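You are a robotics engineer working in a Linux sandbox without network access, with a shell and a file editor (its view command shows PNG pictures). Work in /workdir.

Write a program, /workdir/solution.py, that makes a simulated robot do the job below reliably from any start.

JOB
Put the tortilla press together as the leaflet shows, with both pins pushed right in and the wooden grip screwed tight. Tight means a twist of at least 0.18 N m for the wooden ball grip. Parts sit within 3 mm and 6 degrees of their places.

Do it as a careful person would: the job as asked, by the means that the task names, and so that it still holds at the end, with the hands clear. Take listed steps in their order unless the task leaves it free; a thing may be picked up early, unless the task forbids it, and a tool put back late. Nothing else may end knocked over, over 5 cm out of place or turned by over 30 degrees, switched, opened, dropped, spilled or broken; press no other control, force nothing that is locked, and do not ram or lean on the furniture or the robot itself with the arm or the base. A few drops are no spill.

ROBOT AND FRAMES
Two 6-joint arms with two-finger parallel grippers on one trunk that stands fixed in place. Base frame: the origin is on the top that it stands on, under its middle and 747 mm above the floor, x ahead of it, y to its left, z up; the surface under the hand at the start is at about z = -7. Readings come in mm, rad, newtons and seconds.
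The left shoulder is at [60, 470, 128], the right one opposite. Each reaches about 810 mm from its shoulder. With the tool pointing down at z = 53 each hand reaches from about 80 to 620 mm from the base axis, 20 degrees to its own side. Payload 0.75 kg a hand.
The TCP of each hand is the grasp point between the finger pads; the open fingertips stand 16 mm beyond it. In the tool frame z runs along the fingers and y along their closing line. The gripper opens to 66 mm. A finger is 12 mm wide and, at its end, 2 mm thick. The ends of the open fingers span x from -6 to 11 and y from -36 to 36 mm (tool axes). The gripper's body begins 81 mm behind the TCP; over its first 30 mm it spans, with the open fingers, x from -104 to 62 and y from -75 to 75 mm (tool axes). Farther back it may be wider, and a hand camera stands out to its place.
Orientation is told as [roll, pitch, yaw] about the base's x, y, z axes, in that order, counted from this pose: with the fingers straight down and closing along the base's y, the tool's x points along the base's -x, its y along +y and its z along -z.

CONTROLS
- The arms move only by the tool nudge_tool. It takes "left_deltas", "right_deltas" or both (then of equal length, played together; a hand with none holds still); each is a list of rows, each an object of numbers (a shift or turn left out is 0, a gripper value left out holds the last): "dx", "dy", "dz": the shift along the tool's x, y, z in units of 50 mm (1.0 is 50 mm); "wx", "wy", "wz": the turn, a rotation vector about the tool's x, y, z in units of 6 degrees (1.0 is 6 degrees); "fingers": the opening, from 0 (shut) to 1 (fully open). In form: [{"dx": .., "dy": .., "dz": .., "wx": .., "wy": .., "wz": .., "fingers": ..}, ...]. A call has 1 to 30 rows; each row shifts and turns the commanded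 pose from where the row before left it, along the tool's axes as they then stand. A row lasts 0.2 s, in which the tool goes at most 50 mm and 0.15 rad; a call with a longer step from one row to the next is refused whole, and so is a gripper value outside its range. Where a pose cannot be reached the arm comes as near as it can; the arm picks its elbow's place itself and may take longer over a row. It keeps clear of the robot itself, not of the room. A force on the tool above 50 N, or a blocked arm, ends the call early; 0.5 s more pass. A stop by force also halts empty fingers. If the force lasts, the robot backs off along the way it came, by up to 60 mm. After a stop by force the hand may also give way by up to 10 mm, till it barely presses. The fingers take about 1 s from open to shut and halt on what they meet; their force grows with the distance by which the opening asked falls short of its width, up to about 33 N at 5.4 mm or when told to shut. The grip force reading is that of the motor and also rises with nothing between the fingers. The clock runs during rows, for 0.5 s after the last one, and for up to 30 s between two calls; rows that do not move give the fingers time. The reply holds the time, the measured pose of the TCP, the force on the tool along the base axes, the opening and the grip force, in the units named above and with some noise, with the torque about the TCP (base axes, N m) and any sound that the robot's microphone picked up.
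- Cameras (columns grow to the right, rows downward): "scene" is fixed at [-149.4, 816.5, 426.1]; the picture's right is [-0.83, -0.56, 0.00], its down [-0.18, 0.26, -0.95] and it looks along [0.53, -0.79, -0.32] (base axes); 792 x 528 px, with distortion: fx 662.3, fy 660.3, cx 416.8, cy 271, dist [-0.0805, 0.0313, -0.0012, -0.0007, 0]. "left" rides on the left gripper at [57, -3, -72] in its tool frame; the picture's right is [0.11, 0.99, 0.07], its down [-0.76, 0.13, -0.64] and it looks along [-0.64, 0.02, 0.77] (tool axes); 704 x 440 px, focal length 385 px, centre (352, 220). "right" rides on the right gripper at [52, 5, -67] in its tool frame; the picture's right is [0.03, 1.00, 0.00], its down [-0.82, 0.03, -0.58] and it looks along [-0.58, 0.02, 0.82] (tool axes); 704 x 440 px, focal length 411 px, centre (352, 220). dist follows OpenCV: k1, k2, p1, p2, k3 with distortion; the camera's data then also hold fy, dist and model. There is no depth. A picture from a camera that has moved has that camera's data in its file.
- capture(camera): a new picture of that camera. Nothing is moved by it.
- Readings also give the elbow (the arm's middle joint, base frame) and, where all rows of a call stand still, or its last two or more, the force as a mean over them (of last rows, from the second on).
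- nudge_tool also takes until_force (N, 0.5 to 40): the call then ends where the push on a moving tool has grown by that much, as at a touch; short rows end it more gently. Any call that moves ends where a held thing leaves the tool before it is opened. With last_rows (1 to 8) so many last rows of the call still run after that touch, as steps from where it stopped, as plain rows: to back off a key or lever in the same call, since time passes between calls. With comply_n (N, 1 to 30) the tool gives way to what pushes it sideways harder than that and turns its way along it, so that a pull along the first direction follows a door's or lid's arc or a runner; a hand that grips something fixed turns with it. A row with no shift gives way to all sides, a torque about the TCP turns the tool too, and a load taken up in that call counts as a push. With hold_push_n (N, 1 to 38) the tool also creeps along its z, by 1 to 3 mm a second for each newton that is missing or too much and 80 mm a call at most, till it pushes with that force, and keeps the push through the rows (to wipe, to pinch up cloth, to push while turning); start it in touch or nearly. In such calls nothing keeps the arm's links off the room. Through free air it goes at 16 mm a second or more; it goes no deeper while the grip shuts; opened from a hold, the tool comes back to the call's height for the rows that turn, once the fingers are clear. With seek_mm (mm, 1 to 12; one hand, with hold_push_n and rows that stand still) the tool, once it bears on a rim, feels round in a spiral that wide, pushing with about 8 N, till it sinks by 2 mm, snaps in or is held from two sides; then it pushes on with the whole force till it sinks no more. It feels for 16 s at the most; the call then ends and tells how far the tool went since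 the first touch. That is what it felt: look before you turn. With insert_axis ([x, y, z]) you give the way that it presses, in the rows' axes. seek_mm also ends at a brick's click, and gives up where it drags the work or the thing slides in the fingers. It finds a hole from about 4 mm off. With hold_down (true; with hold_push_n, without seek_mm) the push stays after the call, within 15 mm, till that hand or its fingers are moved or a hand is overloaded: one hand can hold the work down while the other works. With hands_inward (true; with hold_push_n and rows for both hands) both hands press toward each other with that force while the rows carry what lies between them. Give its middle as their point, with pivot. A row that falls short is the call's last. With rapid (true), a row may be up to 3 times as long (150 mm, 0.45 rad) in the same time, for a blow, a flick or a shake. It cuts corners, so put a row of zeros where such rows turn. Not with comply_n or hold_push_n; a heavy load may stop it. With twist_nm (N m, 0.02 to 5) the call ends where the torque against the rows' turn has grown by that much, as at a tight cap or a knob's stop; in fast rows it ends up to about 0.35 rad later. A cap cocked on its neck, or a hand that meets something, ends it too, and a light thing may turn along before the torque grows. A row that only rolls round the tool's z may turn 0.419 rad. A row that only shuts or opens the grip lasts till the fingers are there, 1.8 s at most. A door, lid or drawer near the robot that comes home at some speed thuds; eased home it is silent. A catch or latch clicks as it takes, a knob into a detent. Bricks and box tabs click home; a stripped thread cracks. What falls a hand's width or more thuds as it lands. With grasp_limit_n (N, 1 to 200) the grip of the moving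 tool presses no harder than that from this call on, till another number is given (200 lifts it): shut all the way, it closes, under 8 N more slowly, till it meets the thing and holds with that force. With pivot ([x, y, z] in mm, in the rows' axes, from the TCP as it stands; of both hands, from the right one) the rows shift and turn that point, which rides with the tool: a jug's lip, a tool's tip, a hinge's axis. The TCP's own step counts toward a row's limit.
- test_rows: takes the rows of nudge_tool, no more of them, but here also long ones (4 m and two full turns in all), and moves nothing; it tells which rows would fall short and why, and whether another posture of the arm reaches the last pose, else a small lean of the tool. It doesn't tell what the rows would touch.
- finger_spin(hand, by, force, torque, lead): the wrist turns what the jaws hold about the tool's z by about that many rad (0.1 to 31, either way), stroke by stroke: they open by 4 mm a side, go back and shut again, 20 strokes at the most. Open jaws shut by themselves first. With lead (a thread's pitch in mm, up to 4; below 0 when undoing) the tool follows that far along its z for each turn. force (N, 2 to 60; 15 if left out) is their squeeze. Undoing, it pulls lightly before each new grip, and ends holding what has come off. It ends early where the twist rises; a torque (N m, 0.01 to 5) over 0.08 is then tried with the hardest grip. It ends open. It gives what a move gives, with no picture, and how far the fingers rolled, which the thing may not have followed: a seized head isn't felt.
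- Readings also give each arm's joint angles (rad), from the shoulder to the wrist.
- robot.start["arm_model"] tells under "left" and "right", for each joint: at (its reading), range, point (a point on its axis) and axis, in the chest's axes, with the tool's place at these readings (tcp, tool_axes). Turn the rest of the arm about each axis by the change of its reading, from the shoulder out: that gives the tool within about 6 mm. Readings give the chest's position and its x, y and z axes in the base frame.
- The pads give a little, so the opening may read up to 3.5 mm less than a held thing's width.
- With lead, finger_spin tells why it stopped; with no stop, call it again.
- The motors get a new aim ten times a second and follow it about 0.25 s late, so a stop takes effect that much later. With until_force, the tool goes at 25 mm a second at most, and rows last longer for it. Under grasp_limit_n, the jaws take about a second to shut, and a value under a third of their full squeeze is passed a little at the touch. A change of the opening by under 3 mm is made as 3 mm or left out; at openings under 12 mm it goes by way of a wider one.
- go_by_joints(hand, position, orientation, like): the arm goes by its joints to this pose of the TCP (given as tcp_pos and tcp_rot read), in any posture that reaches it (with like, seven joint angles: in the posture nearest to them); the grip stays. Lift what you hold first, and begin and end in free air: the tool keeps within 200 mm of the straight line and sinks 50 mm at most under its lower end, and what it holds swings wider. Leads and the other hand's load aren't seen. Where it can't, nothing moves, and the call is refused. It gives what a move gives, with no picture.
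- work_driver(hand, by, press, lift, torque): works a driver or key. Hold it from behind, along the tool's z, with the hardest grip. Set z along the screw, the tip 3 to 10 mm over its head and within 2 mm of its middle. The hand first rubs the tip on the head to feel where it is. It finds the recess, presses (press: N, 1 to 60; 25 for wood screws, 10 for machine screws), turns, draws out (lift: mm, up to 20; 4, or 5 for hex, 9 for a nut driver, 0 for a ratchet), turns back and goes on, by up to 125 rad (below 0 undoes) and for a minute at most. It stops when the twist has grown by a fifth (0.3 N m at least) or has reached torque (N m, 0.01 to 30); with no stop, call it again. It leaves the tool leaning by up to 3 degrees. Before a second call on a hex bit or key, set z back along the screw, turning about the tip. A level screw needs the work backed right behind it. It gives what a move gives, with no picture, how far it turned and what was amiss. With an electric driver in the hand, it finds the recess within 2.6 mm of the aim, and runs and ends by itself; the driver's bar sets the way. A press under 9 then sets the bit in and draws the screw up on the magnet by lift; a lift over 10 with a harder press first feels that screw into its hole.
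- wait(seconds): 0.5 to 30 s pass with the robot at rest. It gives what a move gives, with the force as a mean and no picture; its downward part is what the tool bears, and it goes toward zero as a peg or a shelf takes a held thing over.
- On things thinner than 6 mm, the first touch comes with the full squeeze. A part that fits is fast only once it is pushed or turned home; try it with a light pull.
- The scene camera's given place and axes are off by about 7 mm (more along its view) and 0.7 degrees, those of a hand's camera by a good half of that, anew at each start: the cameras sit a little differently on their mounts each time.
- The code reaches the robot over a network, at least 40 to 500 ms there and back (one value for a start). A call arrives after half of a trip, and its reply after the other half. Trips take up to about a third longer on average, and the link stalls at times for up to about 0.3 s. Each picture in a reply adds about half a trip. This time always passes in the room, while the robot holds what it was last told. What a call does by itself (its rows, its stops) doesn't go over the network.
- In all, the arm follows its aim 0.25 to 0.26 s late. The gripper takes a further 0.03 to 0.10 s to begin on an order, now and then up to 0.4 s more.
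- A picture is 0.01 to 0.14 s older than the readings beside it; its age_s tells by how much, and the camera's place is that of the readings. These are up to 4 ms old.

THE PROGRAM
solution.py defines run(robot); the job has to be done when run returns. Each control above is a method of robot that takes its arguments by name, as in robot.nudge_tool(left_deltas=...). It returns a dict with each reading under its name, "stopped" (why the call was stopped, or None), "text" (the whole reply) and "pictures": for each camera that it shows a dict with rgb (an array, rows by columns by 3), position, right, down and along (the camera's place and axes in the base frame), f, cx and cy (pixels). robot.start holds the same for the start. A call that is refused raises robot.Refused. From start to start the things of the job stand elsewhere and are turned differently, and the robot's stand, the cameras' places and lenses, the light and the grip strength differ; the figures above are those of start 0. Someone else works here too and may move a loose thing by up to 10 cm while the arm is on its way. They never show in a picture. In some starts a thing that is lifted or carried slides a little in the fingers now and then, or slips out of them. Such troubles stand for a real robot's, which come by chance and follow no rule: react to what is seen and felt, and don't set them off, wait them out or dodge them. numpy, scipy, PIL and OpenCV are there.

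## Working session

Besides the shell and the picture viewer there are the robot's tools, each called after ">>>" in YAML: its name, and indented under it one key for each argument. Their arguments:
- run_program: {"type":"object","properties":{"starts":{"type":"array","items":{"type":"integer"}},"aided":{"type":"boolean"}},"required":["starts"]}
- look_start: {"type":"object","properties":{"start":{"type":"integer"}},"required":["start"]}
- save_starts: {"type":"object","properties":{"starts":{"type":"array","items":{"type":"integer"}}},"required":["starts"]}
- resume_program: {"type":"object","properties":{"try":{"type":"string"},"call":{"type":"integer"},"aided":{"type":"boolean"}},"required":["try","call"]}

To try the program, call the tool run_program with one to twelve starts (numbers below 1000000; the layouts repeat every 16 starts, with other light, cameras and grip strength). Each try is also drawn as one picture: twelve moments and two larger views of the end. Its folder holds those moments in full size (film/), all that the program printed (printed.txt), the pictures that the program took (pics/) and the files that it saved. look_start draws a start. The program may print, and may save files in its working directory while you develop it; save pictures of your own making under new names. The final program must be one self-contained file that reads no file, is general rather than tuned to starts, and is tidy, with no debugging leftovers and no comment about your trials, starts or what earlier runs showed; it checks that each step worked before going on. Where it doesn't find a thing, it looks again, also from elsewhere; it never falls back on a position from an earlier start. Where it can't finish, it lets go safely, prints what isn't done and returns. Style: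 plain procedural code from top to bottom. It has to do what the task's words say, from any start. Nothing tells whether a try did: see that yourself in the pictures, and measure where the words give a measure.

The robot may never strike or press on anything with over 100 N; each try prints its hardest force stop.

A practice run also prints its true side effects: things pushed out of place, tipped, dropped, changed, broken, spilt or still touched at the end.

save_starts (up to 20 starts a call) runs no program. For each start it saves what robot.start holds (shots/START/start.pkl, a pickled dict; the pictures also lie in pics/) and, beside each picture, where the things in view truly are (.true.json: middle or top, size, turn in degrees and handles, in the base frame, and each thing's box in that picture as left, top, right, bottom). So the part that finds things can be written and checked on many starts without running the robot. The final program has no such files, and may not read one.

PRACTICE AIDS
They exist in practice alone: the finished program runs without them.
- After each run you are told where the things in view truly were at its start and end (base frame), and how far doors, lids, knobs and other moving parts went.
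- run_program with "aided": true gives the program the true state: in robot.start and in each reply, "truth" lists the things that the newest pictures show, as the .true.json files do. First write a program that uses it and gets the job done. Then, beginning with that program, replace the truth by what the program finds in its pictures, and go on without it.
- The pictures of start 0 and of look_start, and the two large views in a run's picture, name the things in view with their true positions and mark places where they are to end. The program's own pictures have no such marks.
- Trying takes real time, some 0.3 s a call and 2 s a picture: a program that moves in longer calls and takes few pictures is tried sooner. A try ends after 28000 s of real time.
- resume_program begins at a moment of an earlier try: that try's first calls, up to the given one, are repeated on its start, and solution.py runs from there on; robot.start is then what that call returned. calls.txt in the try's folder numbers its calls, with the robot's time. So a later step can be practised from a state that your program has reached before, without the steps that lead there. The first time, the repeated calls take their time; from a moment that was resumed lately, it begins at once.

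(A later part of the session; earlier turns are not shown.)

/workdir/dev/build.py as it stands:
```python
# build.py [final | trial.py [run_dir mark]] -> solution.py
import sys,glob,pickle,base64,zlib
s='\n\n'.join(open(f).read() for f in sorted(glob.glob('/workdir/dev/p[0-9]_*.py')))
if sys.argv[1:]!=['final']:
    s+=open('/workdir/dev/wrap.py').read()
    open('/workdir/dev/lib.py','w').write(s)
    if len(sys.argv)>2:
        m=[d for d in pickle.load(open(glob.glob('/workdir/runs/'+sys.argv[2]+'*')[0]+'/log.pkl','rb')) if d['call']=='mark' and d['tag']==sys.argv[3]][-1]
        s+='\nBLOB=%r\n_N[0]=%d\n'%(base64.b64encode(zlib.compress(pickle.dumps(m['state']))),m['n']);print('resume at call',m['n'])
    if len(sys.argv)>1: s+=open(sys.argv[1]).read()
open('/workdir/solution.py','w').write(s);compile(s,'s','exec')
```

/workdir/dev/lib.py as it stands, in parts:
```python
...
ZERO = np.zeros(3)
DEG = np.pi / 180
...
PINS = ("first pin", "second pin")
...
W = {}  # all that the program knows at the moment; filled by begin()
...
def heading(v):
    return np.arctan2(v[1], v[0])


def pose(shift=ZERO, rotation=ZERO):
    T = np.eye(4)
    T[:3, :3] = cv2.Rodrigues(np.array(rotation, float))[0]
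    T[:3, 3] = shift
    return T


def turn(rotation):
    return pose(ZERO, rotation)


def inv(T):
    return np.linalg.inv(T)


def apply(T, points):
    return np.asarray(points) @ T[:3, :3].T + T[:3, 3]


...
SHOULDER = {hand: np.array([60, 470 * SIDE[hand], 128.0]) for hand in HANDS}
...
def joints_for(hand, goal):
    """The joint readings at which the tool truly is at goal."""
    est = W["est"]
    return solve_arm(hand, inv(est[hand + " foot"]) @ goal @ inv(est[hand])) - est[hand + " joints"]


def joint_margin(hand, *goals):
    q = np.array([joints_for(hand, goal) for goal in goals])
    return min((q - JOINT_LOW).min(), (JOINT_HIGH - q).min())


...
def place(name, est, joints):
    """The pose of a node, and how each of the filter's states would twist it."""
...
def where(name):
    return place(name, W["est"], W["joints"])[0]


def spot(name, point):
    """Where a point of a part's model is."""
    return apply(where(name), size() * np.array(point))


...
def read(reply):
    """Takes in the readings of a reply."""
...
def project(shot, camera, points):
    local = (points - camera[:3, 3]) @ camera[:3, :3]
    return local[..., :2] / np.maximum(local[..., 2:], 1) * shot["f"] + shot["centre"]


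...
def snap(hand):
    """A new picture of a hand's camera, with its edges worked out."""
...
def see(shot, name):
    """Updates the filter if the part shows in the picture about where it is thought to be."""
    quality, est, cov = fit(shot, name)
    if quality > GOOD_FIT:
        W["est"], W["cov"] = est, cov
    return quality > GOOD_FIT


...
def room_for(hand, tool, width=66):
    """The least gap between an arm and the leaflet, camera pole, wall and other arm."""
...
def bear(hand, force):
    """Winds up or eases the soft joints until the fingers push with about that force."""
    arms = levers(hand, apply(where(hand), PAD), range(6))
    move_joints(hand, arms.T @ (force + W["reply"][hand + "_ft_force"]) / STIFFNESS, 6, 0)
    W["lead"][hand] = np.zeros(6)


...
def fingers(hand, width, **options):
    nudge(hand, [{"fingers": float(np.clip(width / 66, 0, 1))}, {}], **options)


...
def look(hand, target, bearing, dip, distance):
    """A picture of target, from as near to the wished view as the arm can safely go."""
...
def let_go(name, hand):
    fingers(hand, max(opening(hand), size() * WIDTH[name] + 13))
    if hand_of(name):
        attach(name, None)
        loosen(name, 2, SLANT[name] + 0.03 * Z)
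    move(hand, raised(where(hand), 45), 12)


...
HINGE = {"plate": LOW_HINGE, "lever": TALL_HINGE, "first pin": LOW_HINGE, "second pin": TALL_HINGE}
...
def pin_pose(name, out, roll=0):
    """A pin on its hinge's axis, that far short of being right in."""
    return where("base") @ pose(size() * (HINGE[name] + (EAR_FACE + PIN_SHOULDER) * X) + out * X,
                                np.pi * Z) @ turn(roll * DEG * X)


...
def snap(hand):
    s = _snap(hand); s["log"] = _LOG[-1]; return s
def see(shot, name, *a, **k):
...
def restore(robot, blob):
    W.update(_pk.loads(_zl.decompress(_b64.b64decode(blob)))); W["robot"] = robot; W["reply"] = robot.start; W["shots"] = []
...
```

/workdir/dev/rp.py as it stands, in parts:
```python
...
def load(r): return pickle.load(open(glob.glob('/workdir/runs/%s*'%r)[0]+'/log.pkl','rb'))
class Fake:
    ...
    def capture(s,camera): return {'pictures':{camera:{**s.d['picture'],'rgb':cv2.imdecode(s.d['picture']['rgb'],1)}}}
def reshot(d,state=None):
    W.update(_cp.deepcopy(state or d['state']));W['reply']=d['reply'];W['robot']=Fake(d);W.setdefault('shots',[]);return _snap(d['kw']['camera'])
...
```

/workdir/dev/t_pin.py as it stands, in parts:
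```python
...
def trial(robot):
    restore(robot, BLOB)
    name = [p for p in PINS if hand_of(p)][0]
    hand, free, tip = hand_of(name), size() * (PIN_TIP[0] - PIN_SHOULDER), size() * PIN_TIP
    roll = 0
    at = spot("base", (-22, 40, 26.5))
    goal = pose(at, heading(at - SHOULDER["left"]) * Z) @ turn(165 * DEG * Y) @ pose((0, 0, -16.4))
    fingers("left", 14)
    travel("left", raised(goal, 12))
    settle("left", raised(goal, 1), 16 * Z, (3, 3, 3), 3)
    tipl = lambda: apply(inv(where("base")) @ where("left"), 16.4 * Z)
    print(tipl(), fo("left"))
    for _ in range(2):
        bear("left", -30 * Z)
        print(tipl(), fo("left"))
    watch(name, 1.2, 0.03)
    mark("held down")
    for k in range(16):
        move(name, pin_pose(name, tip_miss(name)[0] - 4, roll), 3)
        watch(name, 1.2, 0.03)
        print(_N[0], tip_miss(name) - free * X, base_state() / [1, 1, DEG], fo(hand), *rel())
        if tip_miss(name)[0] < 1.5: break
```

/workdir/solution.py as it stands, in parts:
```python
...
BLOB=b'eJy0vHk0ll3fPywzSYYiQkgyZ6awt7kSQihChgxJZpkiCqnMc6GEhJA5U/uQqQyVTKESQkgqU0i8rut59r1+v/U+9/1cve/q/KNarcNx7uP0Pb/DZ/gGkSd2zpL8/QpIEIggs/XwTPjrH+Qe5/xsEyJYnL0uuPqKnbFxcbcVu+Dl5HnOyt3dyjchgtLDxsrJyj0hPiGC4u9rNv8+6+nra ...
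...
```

>>> resume_program:
  try: "025_start0"
  call: 292
  aided: true

```text
start 0: the program ran to its end; ended at 526 s after 41 calls; force stops 0; side effects: press pin0 is still touched; picture: runs/026_start0/film.png
truly, at the start (base frame, mm): tortilla press base middle [298.0, -46.0, 34.0], turned -80.0 degrees; press top plate middle [251.0, 152.0, 15.0], turned 121.0 degrees; hinge pin middle [330.0, -316.0, 17.0], turned -80.0 degrees; press lever middle [335.0, -199.0, 22.0], turned 102.0 degrees; hinge pin middle [422.0, -388.0, 11.0], turned -157.0 degrees; wooden ball grip middle [351.0, 332.0, 20.0], turned -158.0 degrees; green drying board middle [313.0, -43.0, 5.0], turned -80.0 degrees
truly, at the end (base frame, mm): tortilla press base middle [258.0, 36.0, 34.0], turned -117.0 degrees; press top plate middle [271.0, 30.0, 34.0], turned -117.0 degrees; hinge pin middle [320.0, -53.0, 32.0], turned -120.0 degrees; press lever middle [334.0, -197.0, 22.0], turned 102.0 degrees; wooden ball grip middle [350.0, 334.0, 20.0], turned -158.0 degrees; green drying board middle [312.0, -41.0, 5.0], turned -80.0 degrees; tortilla press leaflet middle [567.0, 38.0, 125.0], turned -80.0 degrees
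[-14.2  44.2  39.9] [ 8.4  7.6 30.3]
[-10.5  48.5  37. ] [-8.6 -3.7 24.5]
[-13.7  45.5  35.5] [ 8.6  4.2 31.2]
== held down at call 301 t=486
303 [ -4.8   1.2 -10.1] [ 261.3   26.5 -124.5] [ -1.4  -1.5 -30. ] [-3.9  1.2 -6.4] [-0.1  0.9]
305 [-4.5  1.6 -9.6] [ 260.8   24.6 -125.9] [  7.    0.1 -36.3] [-4.   1.6 -4.4] [-0.8 -0.5]
307 [-5.3  1.8 -9.7] [ 260.9   24.4 -125.9] [  5.5   0.  -36.8] [-4.8  1.1 -4.4] [-1.4  0.3]
309 [-4.8  1.  -9.6] [ 261.    24.9 -125.5] [  3.4  -0.7 -41.7] [-3.1  0.2 -4.4] [-0.3  0.9]
311 [-5.1  0.9 -9.2] [ 261.    26.  -125.1] [ -2.7  -1.8 -42. ] [-4.5  0.4 -4.4] [-1.1  0.3]
  [312] stopped in row 3 (right hand): the arm was blocked (hand on the other arm); the commanded pose is now the measured one
313 [-5.7  1.6 -9.2] [ 260.6   27.4 -125.2] [-0.4 -0.9 -1.8] [-3.4  0.4 -4.4] [-0.9  0.4]
315 [-5.1  1.1 -9.1] [ 260.8   27.2 -125.1] [ 0.3  0.7 -3.6] [-3.6 -1.  -4.4] [-0.9  0.4]
317 [-5.2  1.  -8.9] [ 260.5   27.2 -125. ] [-4.4 -0.7 -5.5] [-3.4  0.4 -4.4] [-0.9  0.4]
319 [-4.7  1.4 -9.2] [ 261.1   27.4 -124.7] [-8.2  0.3 -9.7] [-3.4  0.4 -3.4] [-0.1  0.9]
321 [-4.1  1.1 -7.6] [ 261.4   27.9 -124.8] [ -5.8  -0.5 -12.5] [-3.9  1.2 -3.4] [-0.1  0.9]
323 [-4.5  0.4 -3.1] [ 261.9   29.  -123.8] [ -8.7   2.  -14. ] [-3.9 -0.8 -1.4] [-0.7  0.4]
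325 [-4.3  0.  -1. ] [ 262.3   29.2 -123.4] [  1.4   1.3 -13.8] [-3.6  0.6 -1.4] [-0.7  0.4]
327 [-4.9  0.1  0.2] [ 262.9   29.1 -123. ] [ 12.9   3.3 -11.9] [-2.8 -0.9  1.6] [-0.4  0.4]
329 [-6.1 -0.1  2.4] [ 265.    30.7 -121.2] [ -3.5   2.  -10.7] [-4.  -0.8  0.6] [-0.4  1.3]
331 [-5.4  0.5  0. ] [ 265.6   30.5 -121. ] [15.1  2.8 -7.7] [-4.  -0.8  1.6] [0.1 0.4]
333 [-6.4  0.3  1.6] [ 268.6   32.1 -118.8] [ -0.9   2.8 -10.5] [-3.5 -1.4  0.6] [-0.6  0.8]
== end at call 333 t=526
cpu 3 s
```

View /workdir/runs/026_start0/film.png

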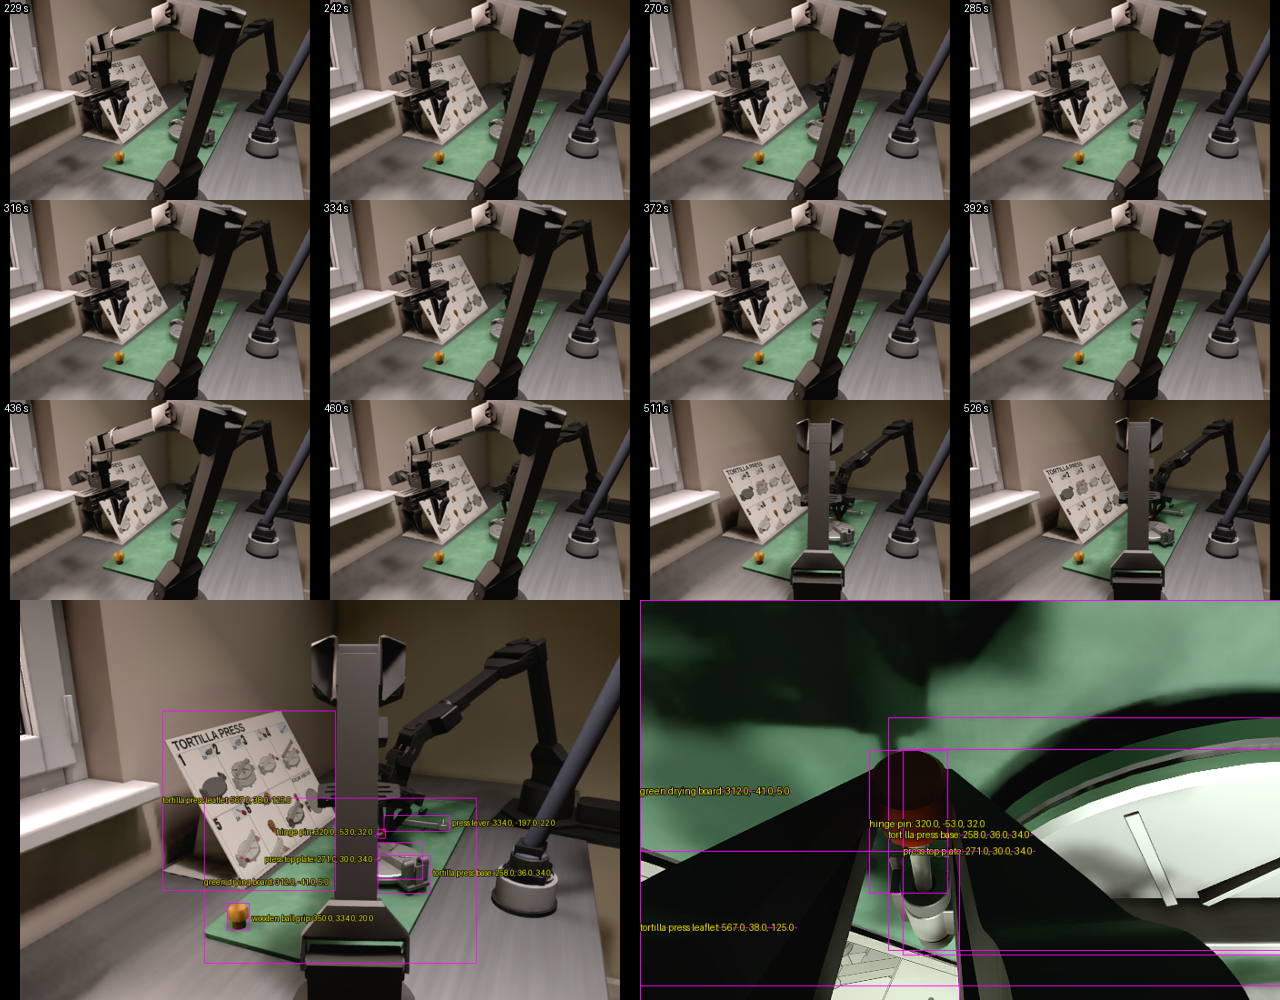

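```bash
cd /workdir; cat > dev/o_hold.py <<'EOF'
from rp import *
d=[d for d in load('025_start0') if d['call']=='capture'][-1];reshot(d)
at = spot("base", (-22, 40, 26.5))
print('was',room_for('left',pose(at, heading(at - SHOULDER["left"]) * Z) @ turn(165 * DEG * Y) @ pose((0, 0, -16.4)),14))
hold=inv(where('first pin'))@where('right')
for name in PINS:
  W['joints']=dict(W['joints'],right=joints_for('right',pin_pose(name,0)@hold))
  sg=np.sign(HINGE[name][1])
  for p in ((-22,40*sg,26.5),(-40,40*sg,26.5),(-45,20*sg,26.5),(-55,0,26.5),(-30,97*sg,HINGE[name][2]-8)):
    at=spot('base',p)
    for sw in (-40,-20,0,20):
      o=[]
      for pitch in (15,25,35,45,55):
        g=pose(at, (heading(at - SHOULDER["left"])+sw*DEG) * Z) @ turn((180-pitch) * DEG * Y) @ pose((0, 0, -16.4))
        o.append('%4.0f/%.2f'%(room_for('left',g,14),joint_margin('left',g)))
      print(name,p,sw,*o)
EOF
cd dev; python3 o_hold.py; python3 rp.py 1 021_start0:171 016_start18:316
```

```text
was -20.516847386086454
first pin (-22, np.float64(40.0), 26.5) -40  -16/0.61  -11/0.45   -5/0.36    9/0.36   27/0.46
first pin (-22, np.float64(40.0), 26.5) -20  -20/0.53  -16/0.29   -2/0.09   17/0.04   37/0.19
first pin (-22, np.float64(40.0), 26.5) 0  -34/0.50  -20/0.23   -0/-0.05   22/-0.24   45/-0.18
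first pin (-22, np.float64(40.0), 26.5) 20  -46/0.53  -23/0.30    1/0.11   25/0.07   49/0.21
first pin (-40, np.float64(40.0), 26.5) -40  -17/0.59  -12/0.44    2/0.35   20/0.36   40/0.47
first pin (-40, np.float64(40.0), 26.5) -20  -30/0.51  -17/0.28    4/0.08   26/0.04   48/0.21
first pin (-40, np.float64(40.0), 26.5) 0  -42/0.48  -19/0.21    5/-0.07   29/-0.23   52/-0.18
first pin (-40, np.float64(40.0), 26.5) 20  -45/0.51  -20/0.29    5/0.10   29/0.07   53/0.23
first pin (-45, np.float64(20.0), 26.5) -40    2/0.56    8/0.42   21/0.34   38/0.36   57/0.48
first pin (-45, np.float64(20.0), 26.5) -20  -12/0.48    4/0.25   24/0.07   45/0.05   67/0.23
first pin (-45, np.float64(20.0), 26.5) 0  -22/0.45    1/0.18   25/-0.10   49/-0.20   72/-0.18
first pin (-45, np.float64(20.0), 26.5) 20  -25/0.48    0/0.26   25/0.09   50/0.07   74/0.25
first pin (-55, 0, 26.5) -40   20/0.52   30/0.39   43/0.33   60/0.36   79/0.49
first pin (-55, 0, 26.5) -20    8/0.44   25/0.22   46/0.05   67/0.05   89/0.26
first pin (-55, 0, 26.5) 0   -1/0.42   23/0.15   47/-0.12   71/-0.17   94/-0.18
first pin (-55, 0, 26.5) 20   -3/0.45   22/0.24   47/0.08   72/0.08   96/0.28
first pin (-30, np.float64(97.0), np.float64(20.6)) -40  -36/0.61  -59/0.51  -44/0.40  -20/0.37    4/0.45
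first pin (-30, np.float64(97.0), np.float64(20.6)) -20  -34/0.60  -55/0.35  -45/0.13  -22/0.04    2/0.16
first pin (-30, np.float64(97.0), np.float64(20.6)) 0  -30/0.57  -52/0.28  -47/-0.00  -24/-0.28   -0/-0.18
first pin (-30, np.float64(97.0), np.float64(20.6)) 20  -29/0.60  -48/0.36  -49/0.15  -27/0.06   -4/0.18
second pin (-22, np.float64(-40.0), 26.5) -40  -25/0.51   -3/0.38   -6/0.32    2/0.36   18/0.49
second pin (-22, np.float64(-40.0), 26.5) -20  -16/0.43   -2/0.21  -10/0.04   -9/0.06    3/0.27
second pin (-22, np.float64(-40.0), 26.5) 0  -31/0.40  -21/0.14  -13/-0.13  -20/-0.16  -13/-0.18
second pin (-22, np.float64(-40.0), 26.5) 20  -46/0.44  -40/0.23  -17/0.07  -30/0.09  -28/0.29
second pin (-40, np.float64(-40.0), 26.5) -40   -7/0.50   -4/0.37   -0/0.32   13/0.37   31/0.50
second pin (-40, np.float64(-40.0), 26.5) -20   -8/0.42    1/0.20   -3/0.04    3/0.06   17/0.28
second pin (-40, np.float64(-40.0), 26.5) 0  -17/0.39   -5/0.13   -7/-0.15   -9/-0.15    1/-0.18
second pin (-40, np.float64(-40.0), 26.5) 20  -32/0.42  -25/0.22  -10/0.07  -20/0.10  -16/0.30
second pin (-45, np.float64(-20.0), 26.5) -40    6/0.51   17/0.38   19/0.32   29/0.36   44/0.50
second pin (-45, np.float64(-20.0), 26.5) -20   -4/0.43    8/0.21   16/0.04   18/0.06   28/0.27
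second pin (-45, np.float64(-20.0), 26.5) 0   -8/0.40   -3/0.14    9/-0.13    6/-0.16   10/-0.18
second pin (-45, np.float64(-20.0), 26.5) 20  -18/0.44  -22/0.23  -10/0.07   -5/0.09   -9/0.29
second pin (-55, 0, 26.5) -40   21/0.52   35/0.39   41/0.33   49/0.36   62/0.49
second pin (-55, 0, 26.5) -20    9/0.44   17/0.22   30/0.05   38/0.05   44/0.26
second pin (-55, 0, 26.5) 0    5/0.42    5/0.15   13/-0.12   26/-0.17   25/-0.18
second pin (-55, 0, 26.5) 20    1/0.45   -9/0.24   -6/0.08    9/0.08    6/0.28
second pin (-30, np.float64(-97.0), np.float64(45.6)) -40  -37/0.52  -60/0.40  -44/0.35  -20/0.40    5/0.48
second pin (-30, np.float64(-97.0), np.float64(45.6)) -20  -36/0.44  -58/0.24  -45/0.07  -20/0.07    4/0.27
second pin (-30, np.float64(-97.0), np.float64(45.6)) 0  -33/0.42  -54/0.17  -46/-0.09  -22/-0.20    2/-0.16
second pin (-30, np.float64(-97.0), np.float64(45.6)) 20  -29/0.45  -50/0.25  -47/0.11  -25/0.12   -1/0.30
```

View /tmp/m.png

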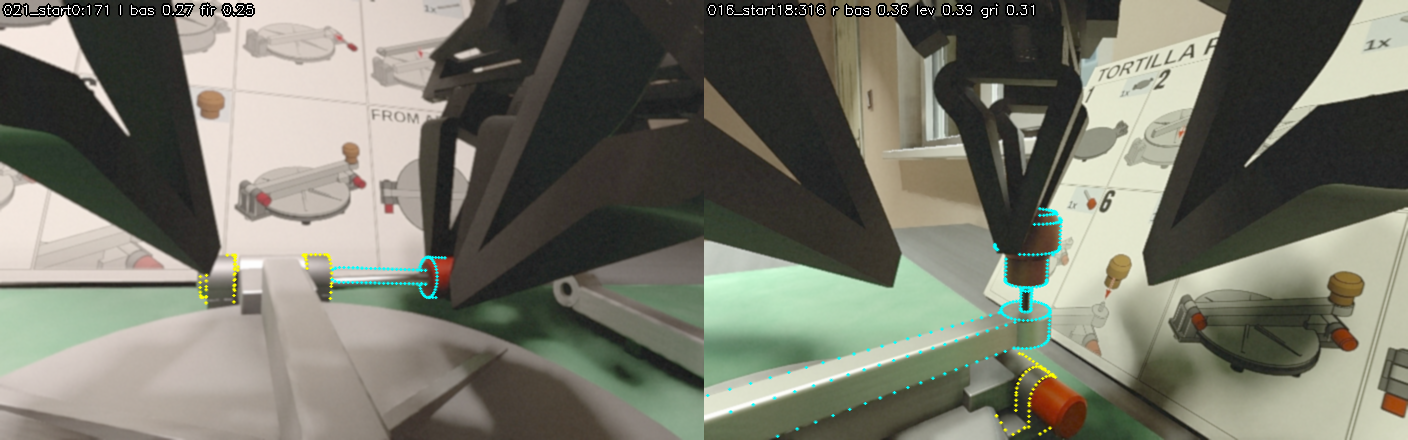

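```bash
cd /workdir; python3 - <<'EOF'
s=open('dev/t_pin.py').read()
s=s.replace('(-22, 40, 26.5)','(-38, 40, 26.5)').replace('heading(at - SHOULDER["left"]) * Z) @ turn(165 * DEG * Y)','(heading(at - SHOULDER["left"]) - 30 * DEG) * Z) @ turn(138 * DEG * Y)')
s=s.replace('''    fingers("left", 14)
''','''    fingers("left", 14)
    print(room_for("left", goal, 14))
''')
open('dev/t_pin.py','w').write(s)
EOF
python3 dev/build.py dev/t_pin.py 025_start0 "end"
```

```text
resume at call 292
```

>>> resume_program:
  try: "025_start0"
  call: 292
  aided: true

```text
start 0: the program ran to its end; ended at 519 s after 41 calls; force stops 0; side effects: press plate is still touched; press pin0 is still touched; picture: runs/027_start0/film.png
truly, at the start (base frame, mm): tortilla press base middle [298.0, -46.0, 34.0], turned -80.0 degrees; press top plate middle [251.0, 152.0, 15.0], turned 121.0 degrees; hinge pin middle [330.0, -316.0, 17.0], turned -80.0 degrees; press lever middle [335.0, -199.0, 22.0], turned 102.0 degrees; hinge pin middle [422.0, -388.0, 11.0], turned -157.0 degrees; wooden ball grip middle [351.0, 332.0, 20.0], turned -158.0 degrees; green drying board middle [313.0, -43.0, 5.0], turned -80.0 degrees
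truly, at the end (base frame, mm): tortilla press base middle [260.0, 35.0, 34.0], turned -115.0 degrees; press top plate middle [273.0, 30.0, 34.0], turned -116.0 degrees; hinge pin middle [343.0, -16.0, 31.0], turned -116.0 degrees; press lever middle [334.0, -197.0, 22.0], turned 102.0 degrees; hinge pin middle [422.0, -389.0, 11.0], turned -157.0 degrees; wooden ball grip middle [351.0, 334.0, 20.0], turned -158.0 degrees; green drying board middle [312.0, -41.0, 5.0], turned -80.0 degrees; tortilla press leaflet middle [567.0, 38.0, 125.0], turned -80.0 degrees
43.95365515286868
[-33.6  40.5  35.1] [-1.7 -8.  14.9]
[-33.   39.8  34.8] [-1.6  3.7 27. ]
[-33.4  39.4  34.6] [ 2.8 -1.7 29.2]
== held down at call 301 t=483
303 [-6.2 -0.   0.8] [ 262.5   33.5 -119.4] [0.1 0.  1.1] [-6.4 -0.5 -0.4] [ 0.8 -0.5]
305 [-4.9  1.  -5.1] [ 262.5   33.3 -119.3] [11.8 -1.3  1.8] [-6.4 -0.5 -3.4] [ 0.8 -0.5]
307 [-6.7  1.2 -5.2] [ 262.7   33.  -119.4] [ 3.2 -0.8 -0.8] [-7.8 -0.1 -3.4] [ 0.8 -0.5]
309 [-7.2  1.1 -4.6] [ 262.9   33.5 -119.2] [ 3.5 -0.6 -5.1] [-9.2  0.3 -3.4] [ 0.8 -0.5]
311 [-8.   1.1 -4.6] [ 263.1   33.  -119.1] [ 9.  -0.7 -5.7] [-10.5   0.7  -3.4] [-0.6 -0.1]
313 [-10.5   1.   -3.7] [ 264.    33.1 -118.8] [ 6.8  0.3 -5.8] [-12.4   0.2  -2.4] [-0.3 -0.1]
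315 [-15.6   0.6   1.2] [ 265.7   32.  -117.7] [ 1.6 -1.1 -5.5] [-13.5  -1.3  -0.4] [1.  0.4]
317 [-17.8   0.2   1.3] [ 265.8   32.7 -117.5] [13.7 -0.5 -1.6] [-16.2  -0.3  -0.4] [1.  0.4]
319 [-20.9   0.3   1.5] [ 265.8   32.6 -117.4] [16.  -0.  -0.9] [-19.8   0.2  -0.4] [ 0.1 -0.1]
321 [-25.4   0.4   1.5] [ 266.1   32.6 -117.3] [15.1  0.5 -1. ] [-25.1  -0.2  -0.4] [ 0.1 -0.1]
323 [-29.    0.5   1.5] [ 266.2   32.7 -117.2] [13.9 -0.1  0.1] [-28.7   0.2  -0.4] [-0.3  0.8]
325 [-34.8   0.1   0.7] [ 266.    32.9 -117.4] [17.4 -0.9  2.6] [-34.1  -0.2  -0.4] [-0.3  0.8]
327 [-38.6   0.1   0.3] [ 266.3   32.6 -117.4] [14.  -0.9  1.8] [-37.6   0.3  -0.4] [-0.3  0.8]
329 [-41.4  -0.5   0.6] [ 266.4   32.5 -117.3] [20.7  1.5  4.7] [-39.9   0.4  -0.4] [-0.3  0.8]
331 [-42.    0.1  -2.8] [ 266.4   32.2 -117.2] [19.5  0.3  7. ] [-43.   -0.1  -0.4] [-0.3  0.8]
333 [-44.6   0.2   1.1] [ 267.9   32.1 -116.6] [11.9  0.6  4.2] [-45.2  -0.   -0.4] [-1.2  0.4]
== end at call 333 t=518
cpu 3 s
```

```bash
cd /workdir
cat > dev/o_top.py <<'EOF'
from rp import *
ims=[]
for d in load('024_start0'):
    if d['call']=='capture' and 80<d['n']<=93:
        s=reshot(d);est=d['fits'][-1]['est']
        cam=place(s['hand']+' camera',est,s['joints'])[0];T=place('base',est,s['joints'])[0]
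        u,v=np.meshgrid(np.arange(-100,100,.6),np.arange(120,-120,-.6))
        im=cv2.remap(s['rgb'],np.float32(project(s,cam,apply(T,est['size']*np.dstack([u,v,0*u+26.5])))),None,1)
        im=np.ascontiguousarray(((im[:,:,::-1]/255)**.8*255).astype(np.uint8))
        cv2.circle(im,(int((100-33)/.6),int((120-40)/.6)),3,(0,0,255),-1);ims.append(im)
im=cv2.imread('/workdir/start0/pics/000_scene.png')[280:360,400:570]
ims=[np.hstack(ims[:4])]
f=[((cv2.imread('/workdir/shots/%d/pics/000_scene.png'%s)/255.)**.5*255).astype(np.uint8) for s in (0,12)]
import json
b=[[t for t in json.load(open('/workdir/shots/%d/pics/000_scene.true.json'%s))['things'] if 'base' in t['name']][0] for s in (0,12)]
print(b)
k=[k for k in b[0] if 'box' in k][0]
ims.append(np.hstack([cv2.resize(cv2.getRectSubPix(i,(167,80),((t[k][0]+t[k][2])/2,(t[k][1]+t[k][3])/2)),None,fx=4,fy=4,interpolation=cv2.INTER_CUBIC) for i,t in zip(f,b)]))
cv2.imwrite('/tmp/m.png',np.vstack(ims))
EOF
cd dev; python3 o_top.py
```

```text
[{'name': 'tortilla press base', 'centre': [298.0, -46.0, 34.0], 'size': [162.0, 223.0, 62.0], 'yaw': -80.0, 'tilt': 0, 'foot_top_z': [2.0, 65.0], 'box': [411, 298, 554, 352]}, {'name': 'tortilla press base', 'centre': [275.0, -2.0, 39.0], 'size': [168.0, 232.0, 65.0], 'yaw': 5.0, 'tilt': 0, 'foot_top_z': [6.0, 71.0], 'box': [373, 264, 441, 317]}]
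```

View /tmp/m.png

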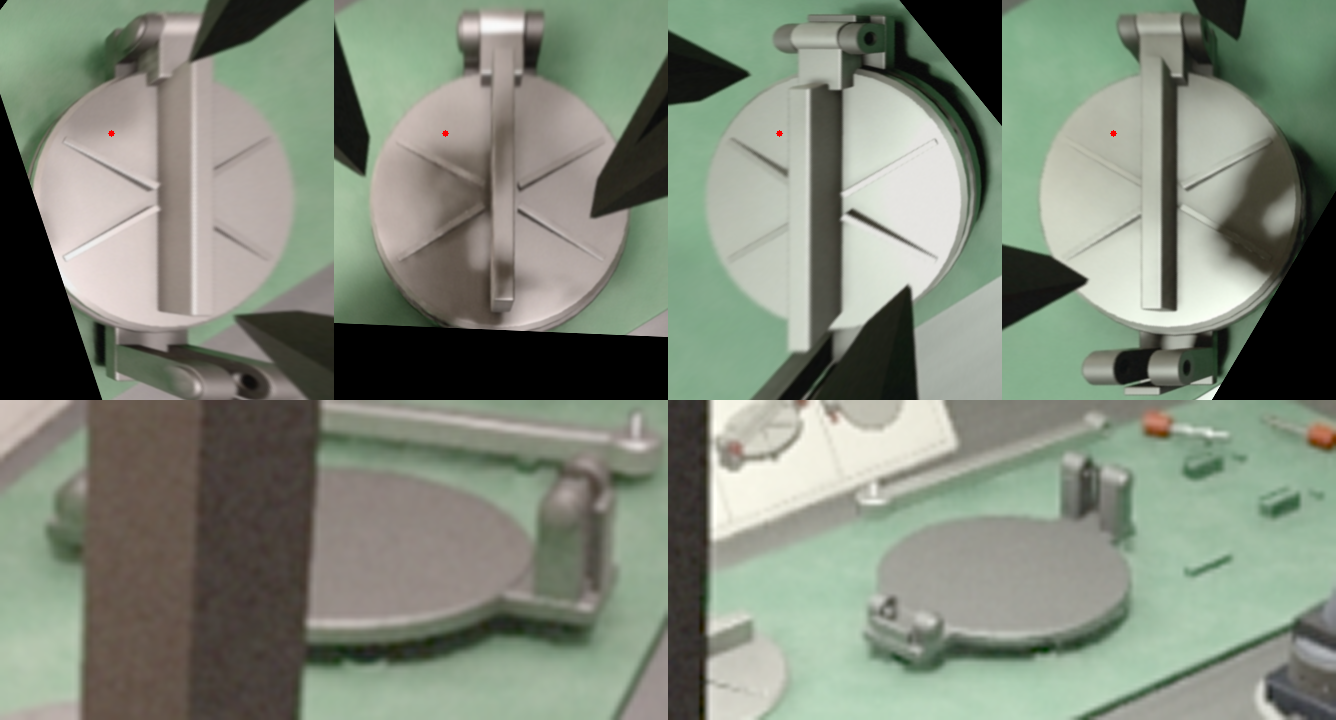

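```bash
cd /workdir; ls runs/027_start0/film; cat > dev/t4.py <<'EOF'

def trial(robot):
    restore(robot, BLOB)
    tipl = lambda: apply(inv(where("base")) @ where("left"), 16.4 * Z)
    print(W["joints"]["left"] / DEG, tipl())
    bear("right", ZERO)
    let_go("first pin", "right")
    s = snap("left"); see(s, "base"); print(tipl())
    robot.capture(camera="scene")
    s = look("right", spot("base", (-33, 40, 30)), 20 * DEG, 35 * DEG, 290); see(s, "base"); print(tipl())
    bear("left", ZERO); print(tipl(), W["reply"]["left_ft_force"])
    s = snap("left"); see(s, "base"); print(tipl())
EOF
python3 dev/build.py dev/t4.py 027_start0 "end"
```

```text
00_463s.png
01_463s.png
02_487s.png
03_487s.png
04_487s.png
05_487s.png
06_514s.png
07_514s.png
08_514s.png
09_514s.png
10_519s.png
11_519s.png
resume at call 333
```

>>> resume_program:
  try: "027_start0"
  call: 333
  aided: true

```text
start 0: the program ran to its end; ended at 535 s after 10 calls; force stops 0; side effects: press plate is still touched; picture: runs/028_start0/film.png
truly, at the start (base frame, mm): tortilla press base middle [298.0, -46.0, 34.0], turned -80.0 degrees; press top plate middle [251.0, 152.0, 15.0], turned 121.0 degrees; hinge pin middle [330.0, -316.0, 17.0], turned -80.0 degrees; press lever middle [335.0, -199.0, 22.0], turned 102.0 degrees; hinge pin middle [422.0, -388.0, 11.0], turned -157.0 degrees; wooden ball grip middle [351.0, 332.0, 20.0], turned -158.0 degrees; green drying board middle [313.0, -43.0, 5.0], turned -80.0 degrees
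truly, at the end (base frame, mm): tortilla press base middle [260.0, 35.0, 34.0], turned -115.0 degrees; press top plate middle [273.0, 29.0, 34.0], turned -116.0 degrees; hinge pin middle [343.0, -17.0, 31.0], turned -116.0 degrees; press lever middle [334.0, -197.0, 22.0], turned 102.0 degrees; hinge pin middle [422.0, -389.0, 11.0], turned -157.0 degrees; wooden ball grip middle [351.0, 334.0, 20.0], turned -158.0 degrees; green drying board middle [312.0, -41.0, 5.0], turned -80.0 degrees; tortilla press leaflet middle [567.0, 38.0, 125.0], turned -80.0 degrees
[-48.   17.7 114.3 -64.6  27.5  90.7] [-35.7  38.5  34.6]
[-38.8  41.   33.1]
[-38.5  41.4  32.9]
[-38.   41.6  33.2] [-1.4, 5.3, 4.3]
[-37.9  41.3  33.2]
== end at call 343 t=534
cpu 0 s
```

```bash
cd /workdir; ls runs/028_start0/pics | grep png | tail -5; python3 - <<'EOF'
import cv2,glob,numpy as np
f=sorted(glob.glob('/workdir/runs/028_start0/pics/*.png'))[-4:]
ims=[cv2.resize(((cv2.imread(x)/255.)**.6*255).astype(np.uint8),(704,440))[::1 if 'scene' in x else -1,::1 if 'scene' in x else -1] for x in f]
cv2.imwrite('/tmp/m.png',np.vstack([np.hstack(ims[:2]),np.hstack(ims[2:])]))
EOF
```

```text
381_right.png
385_left.png
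386_scene.png
389_right.png
391_left.png
```

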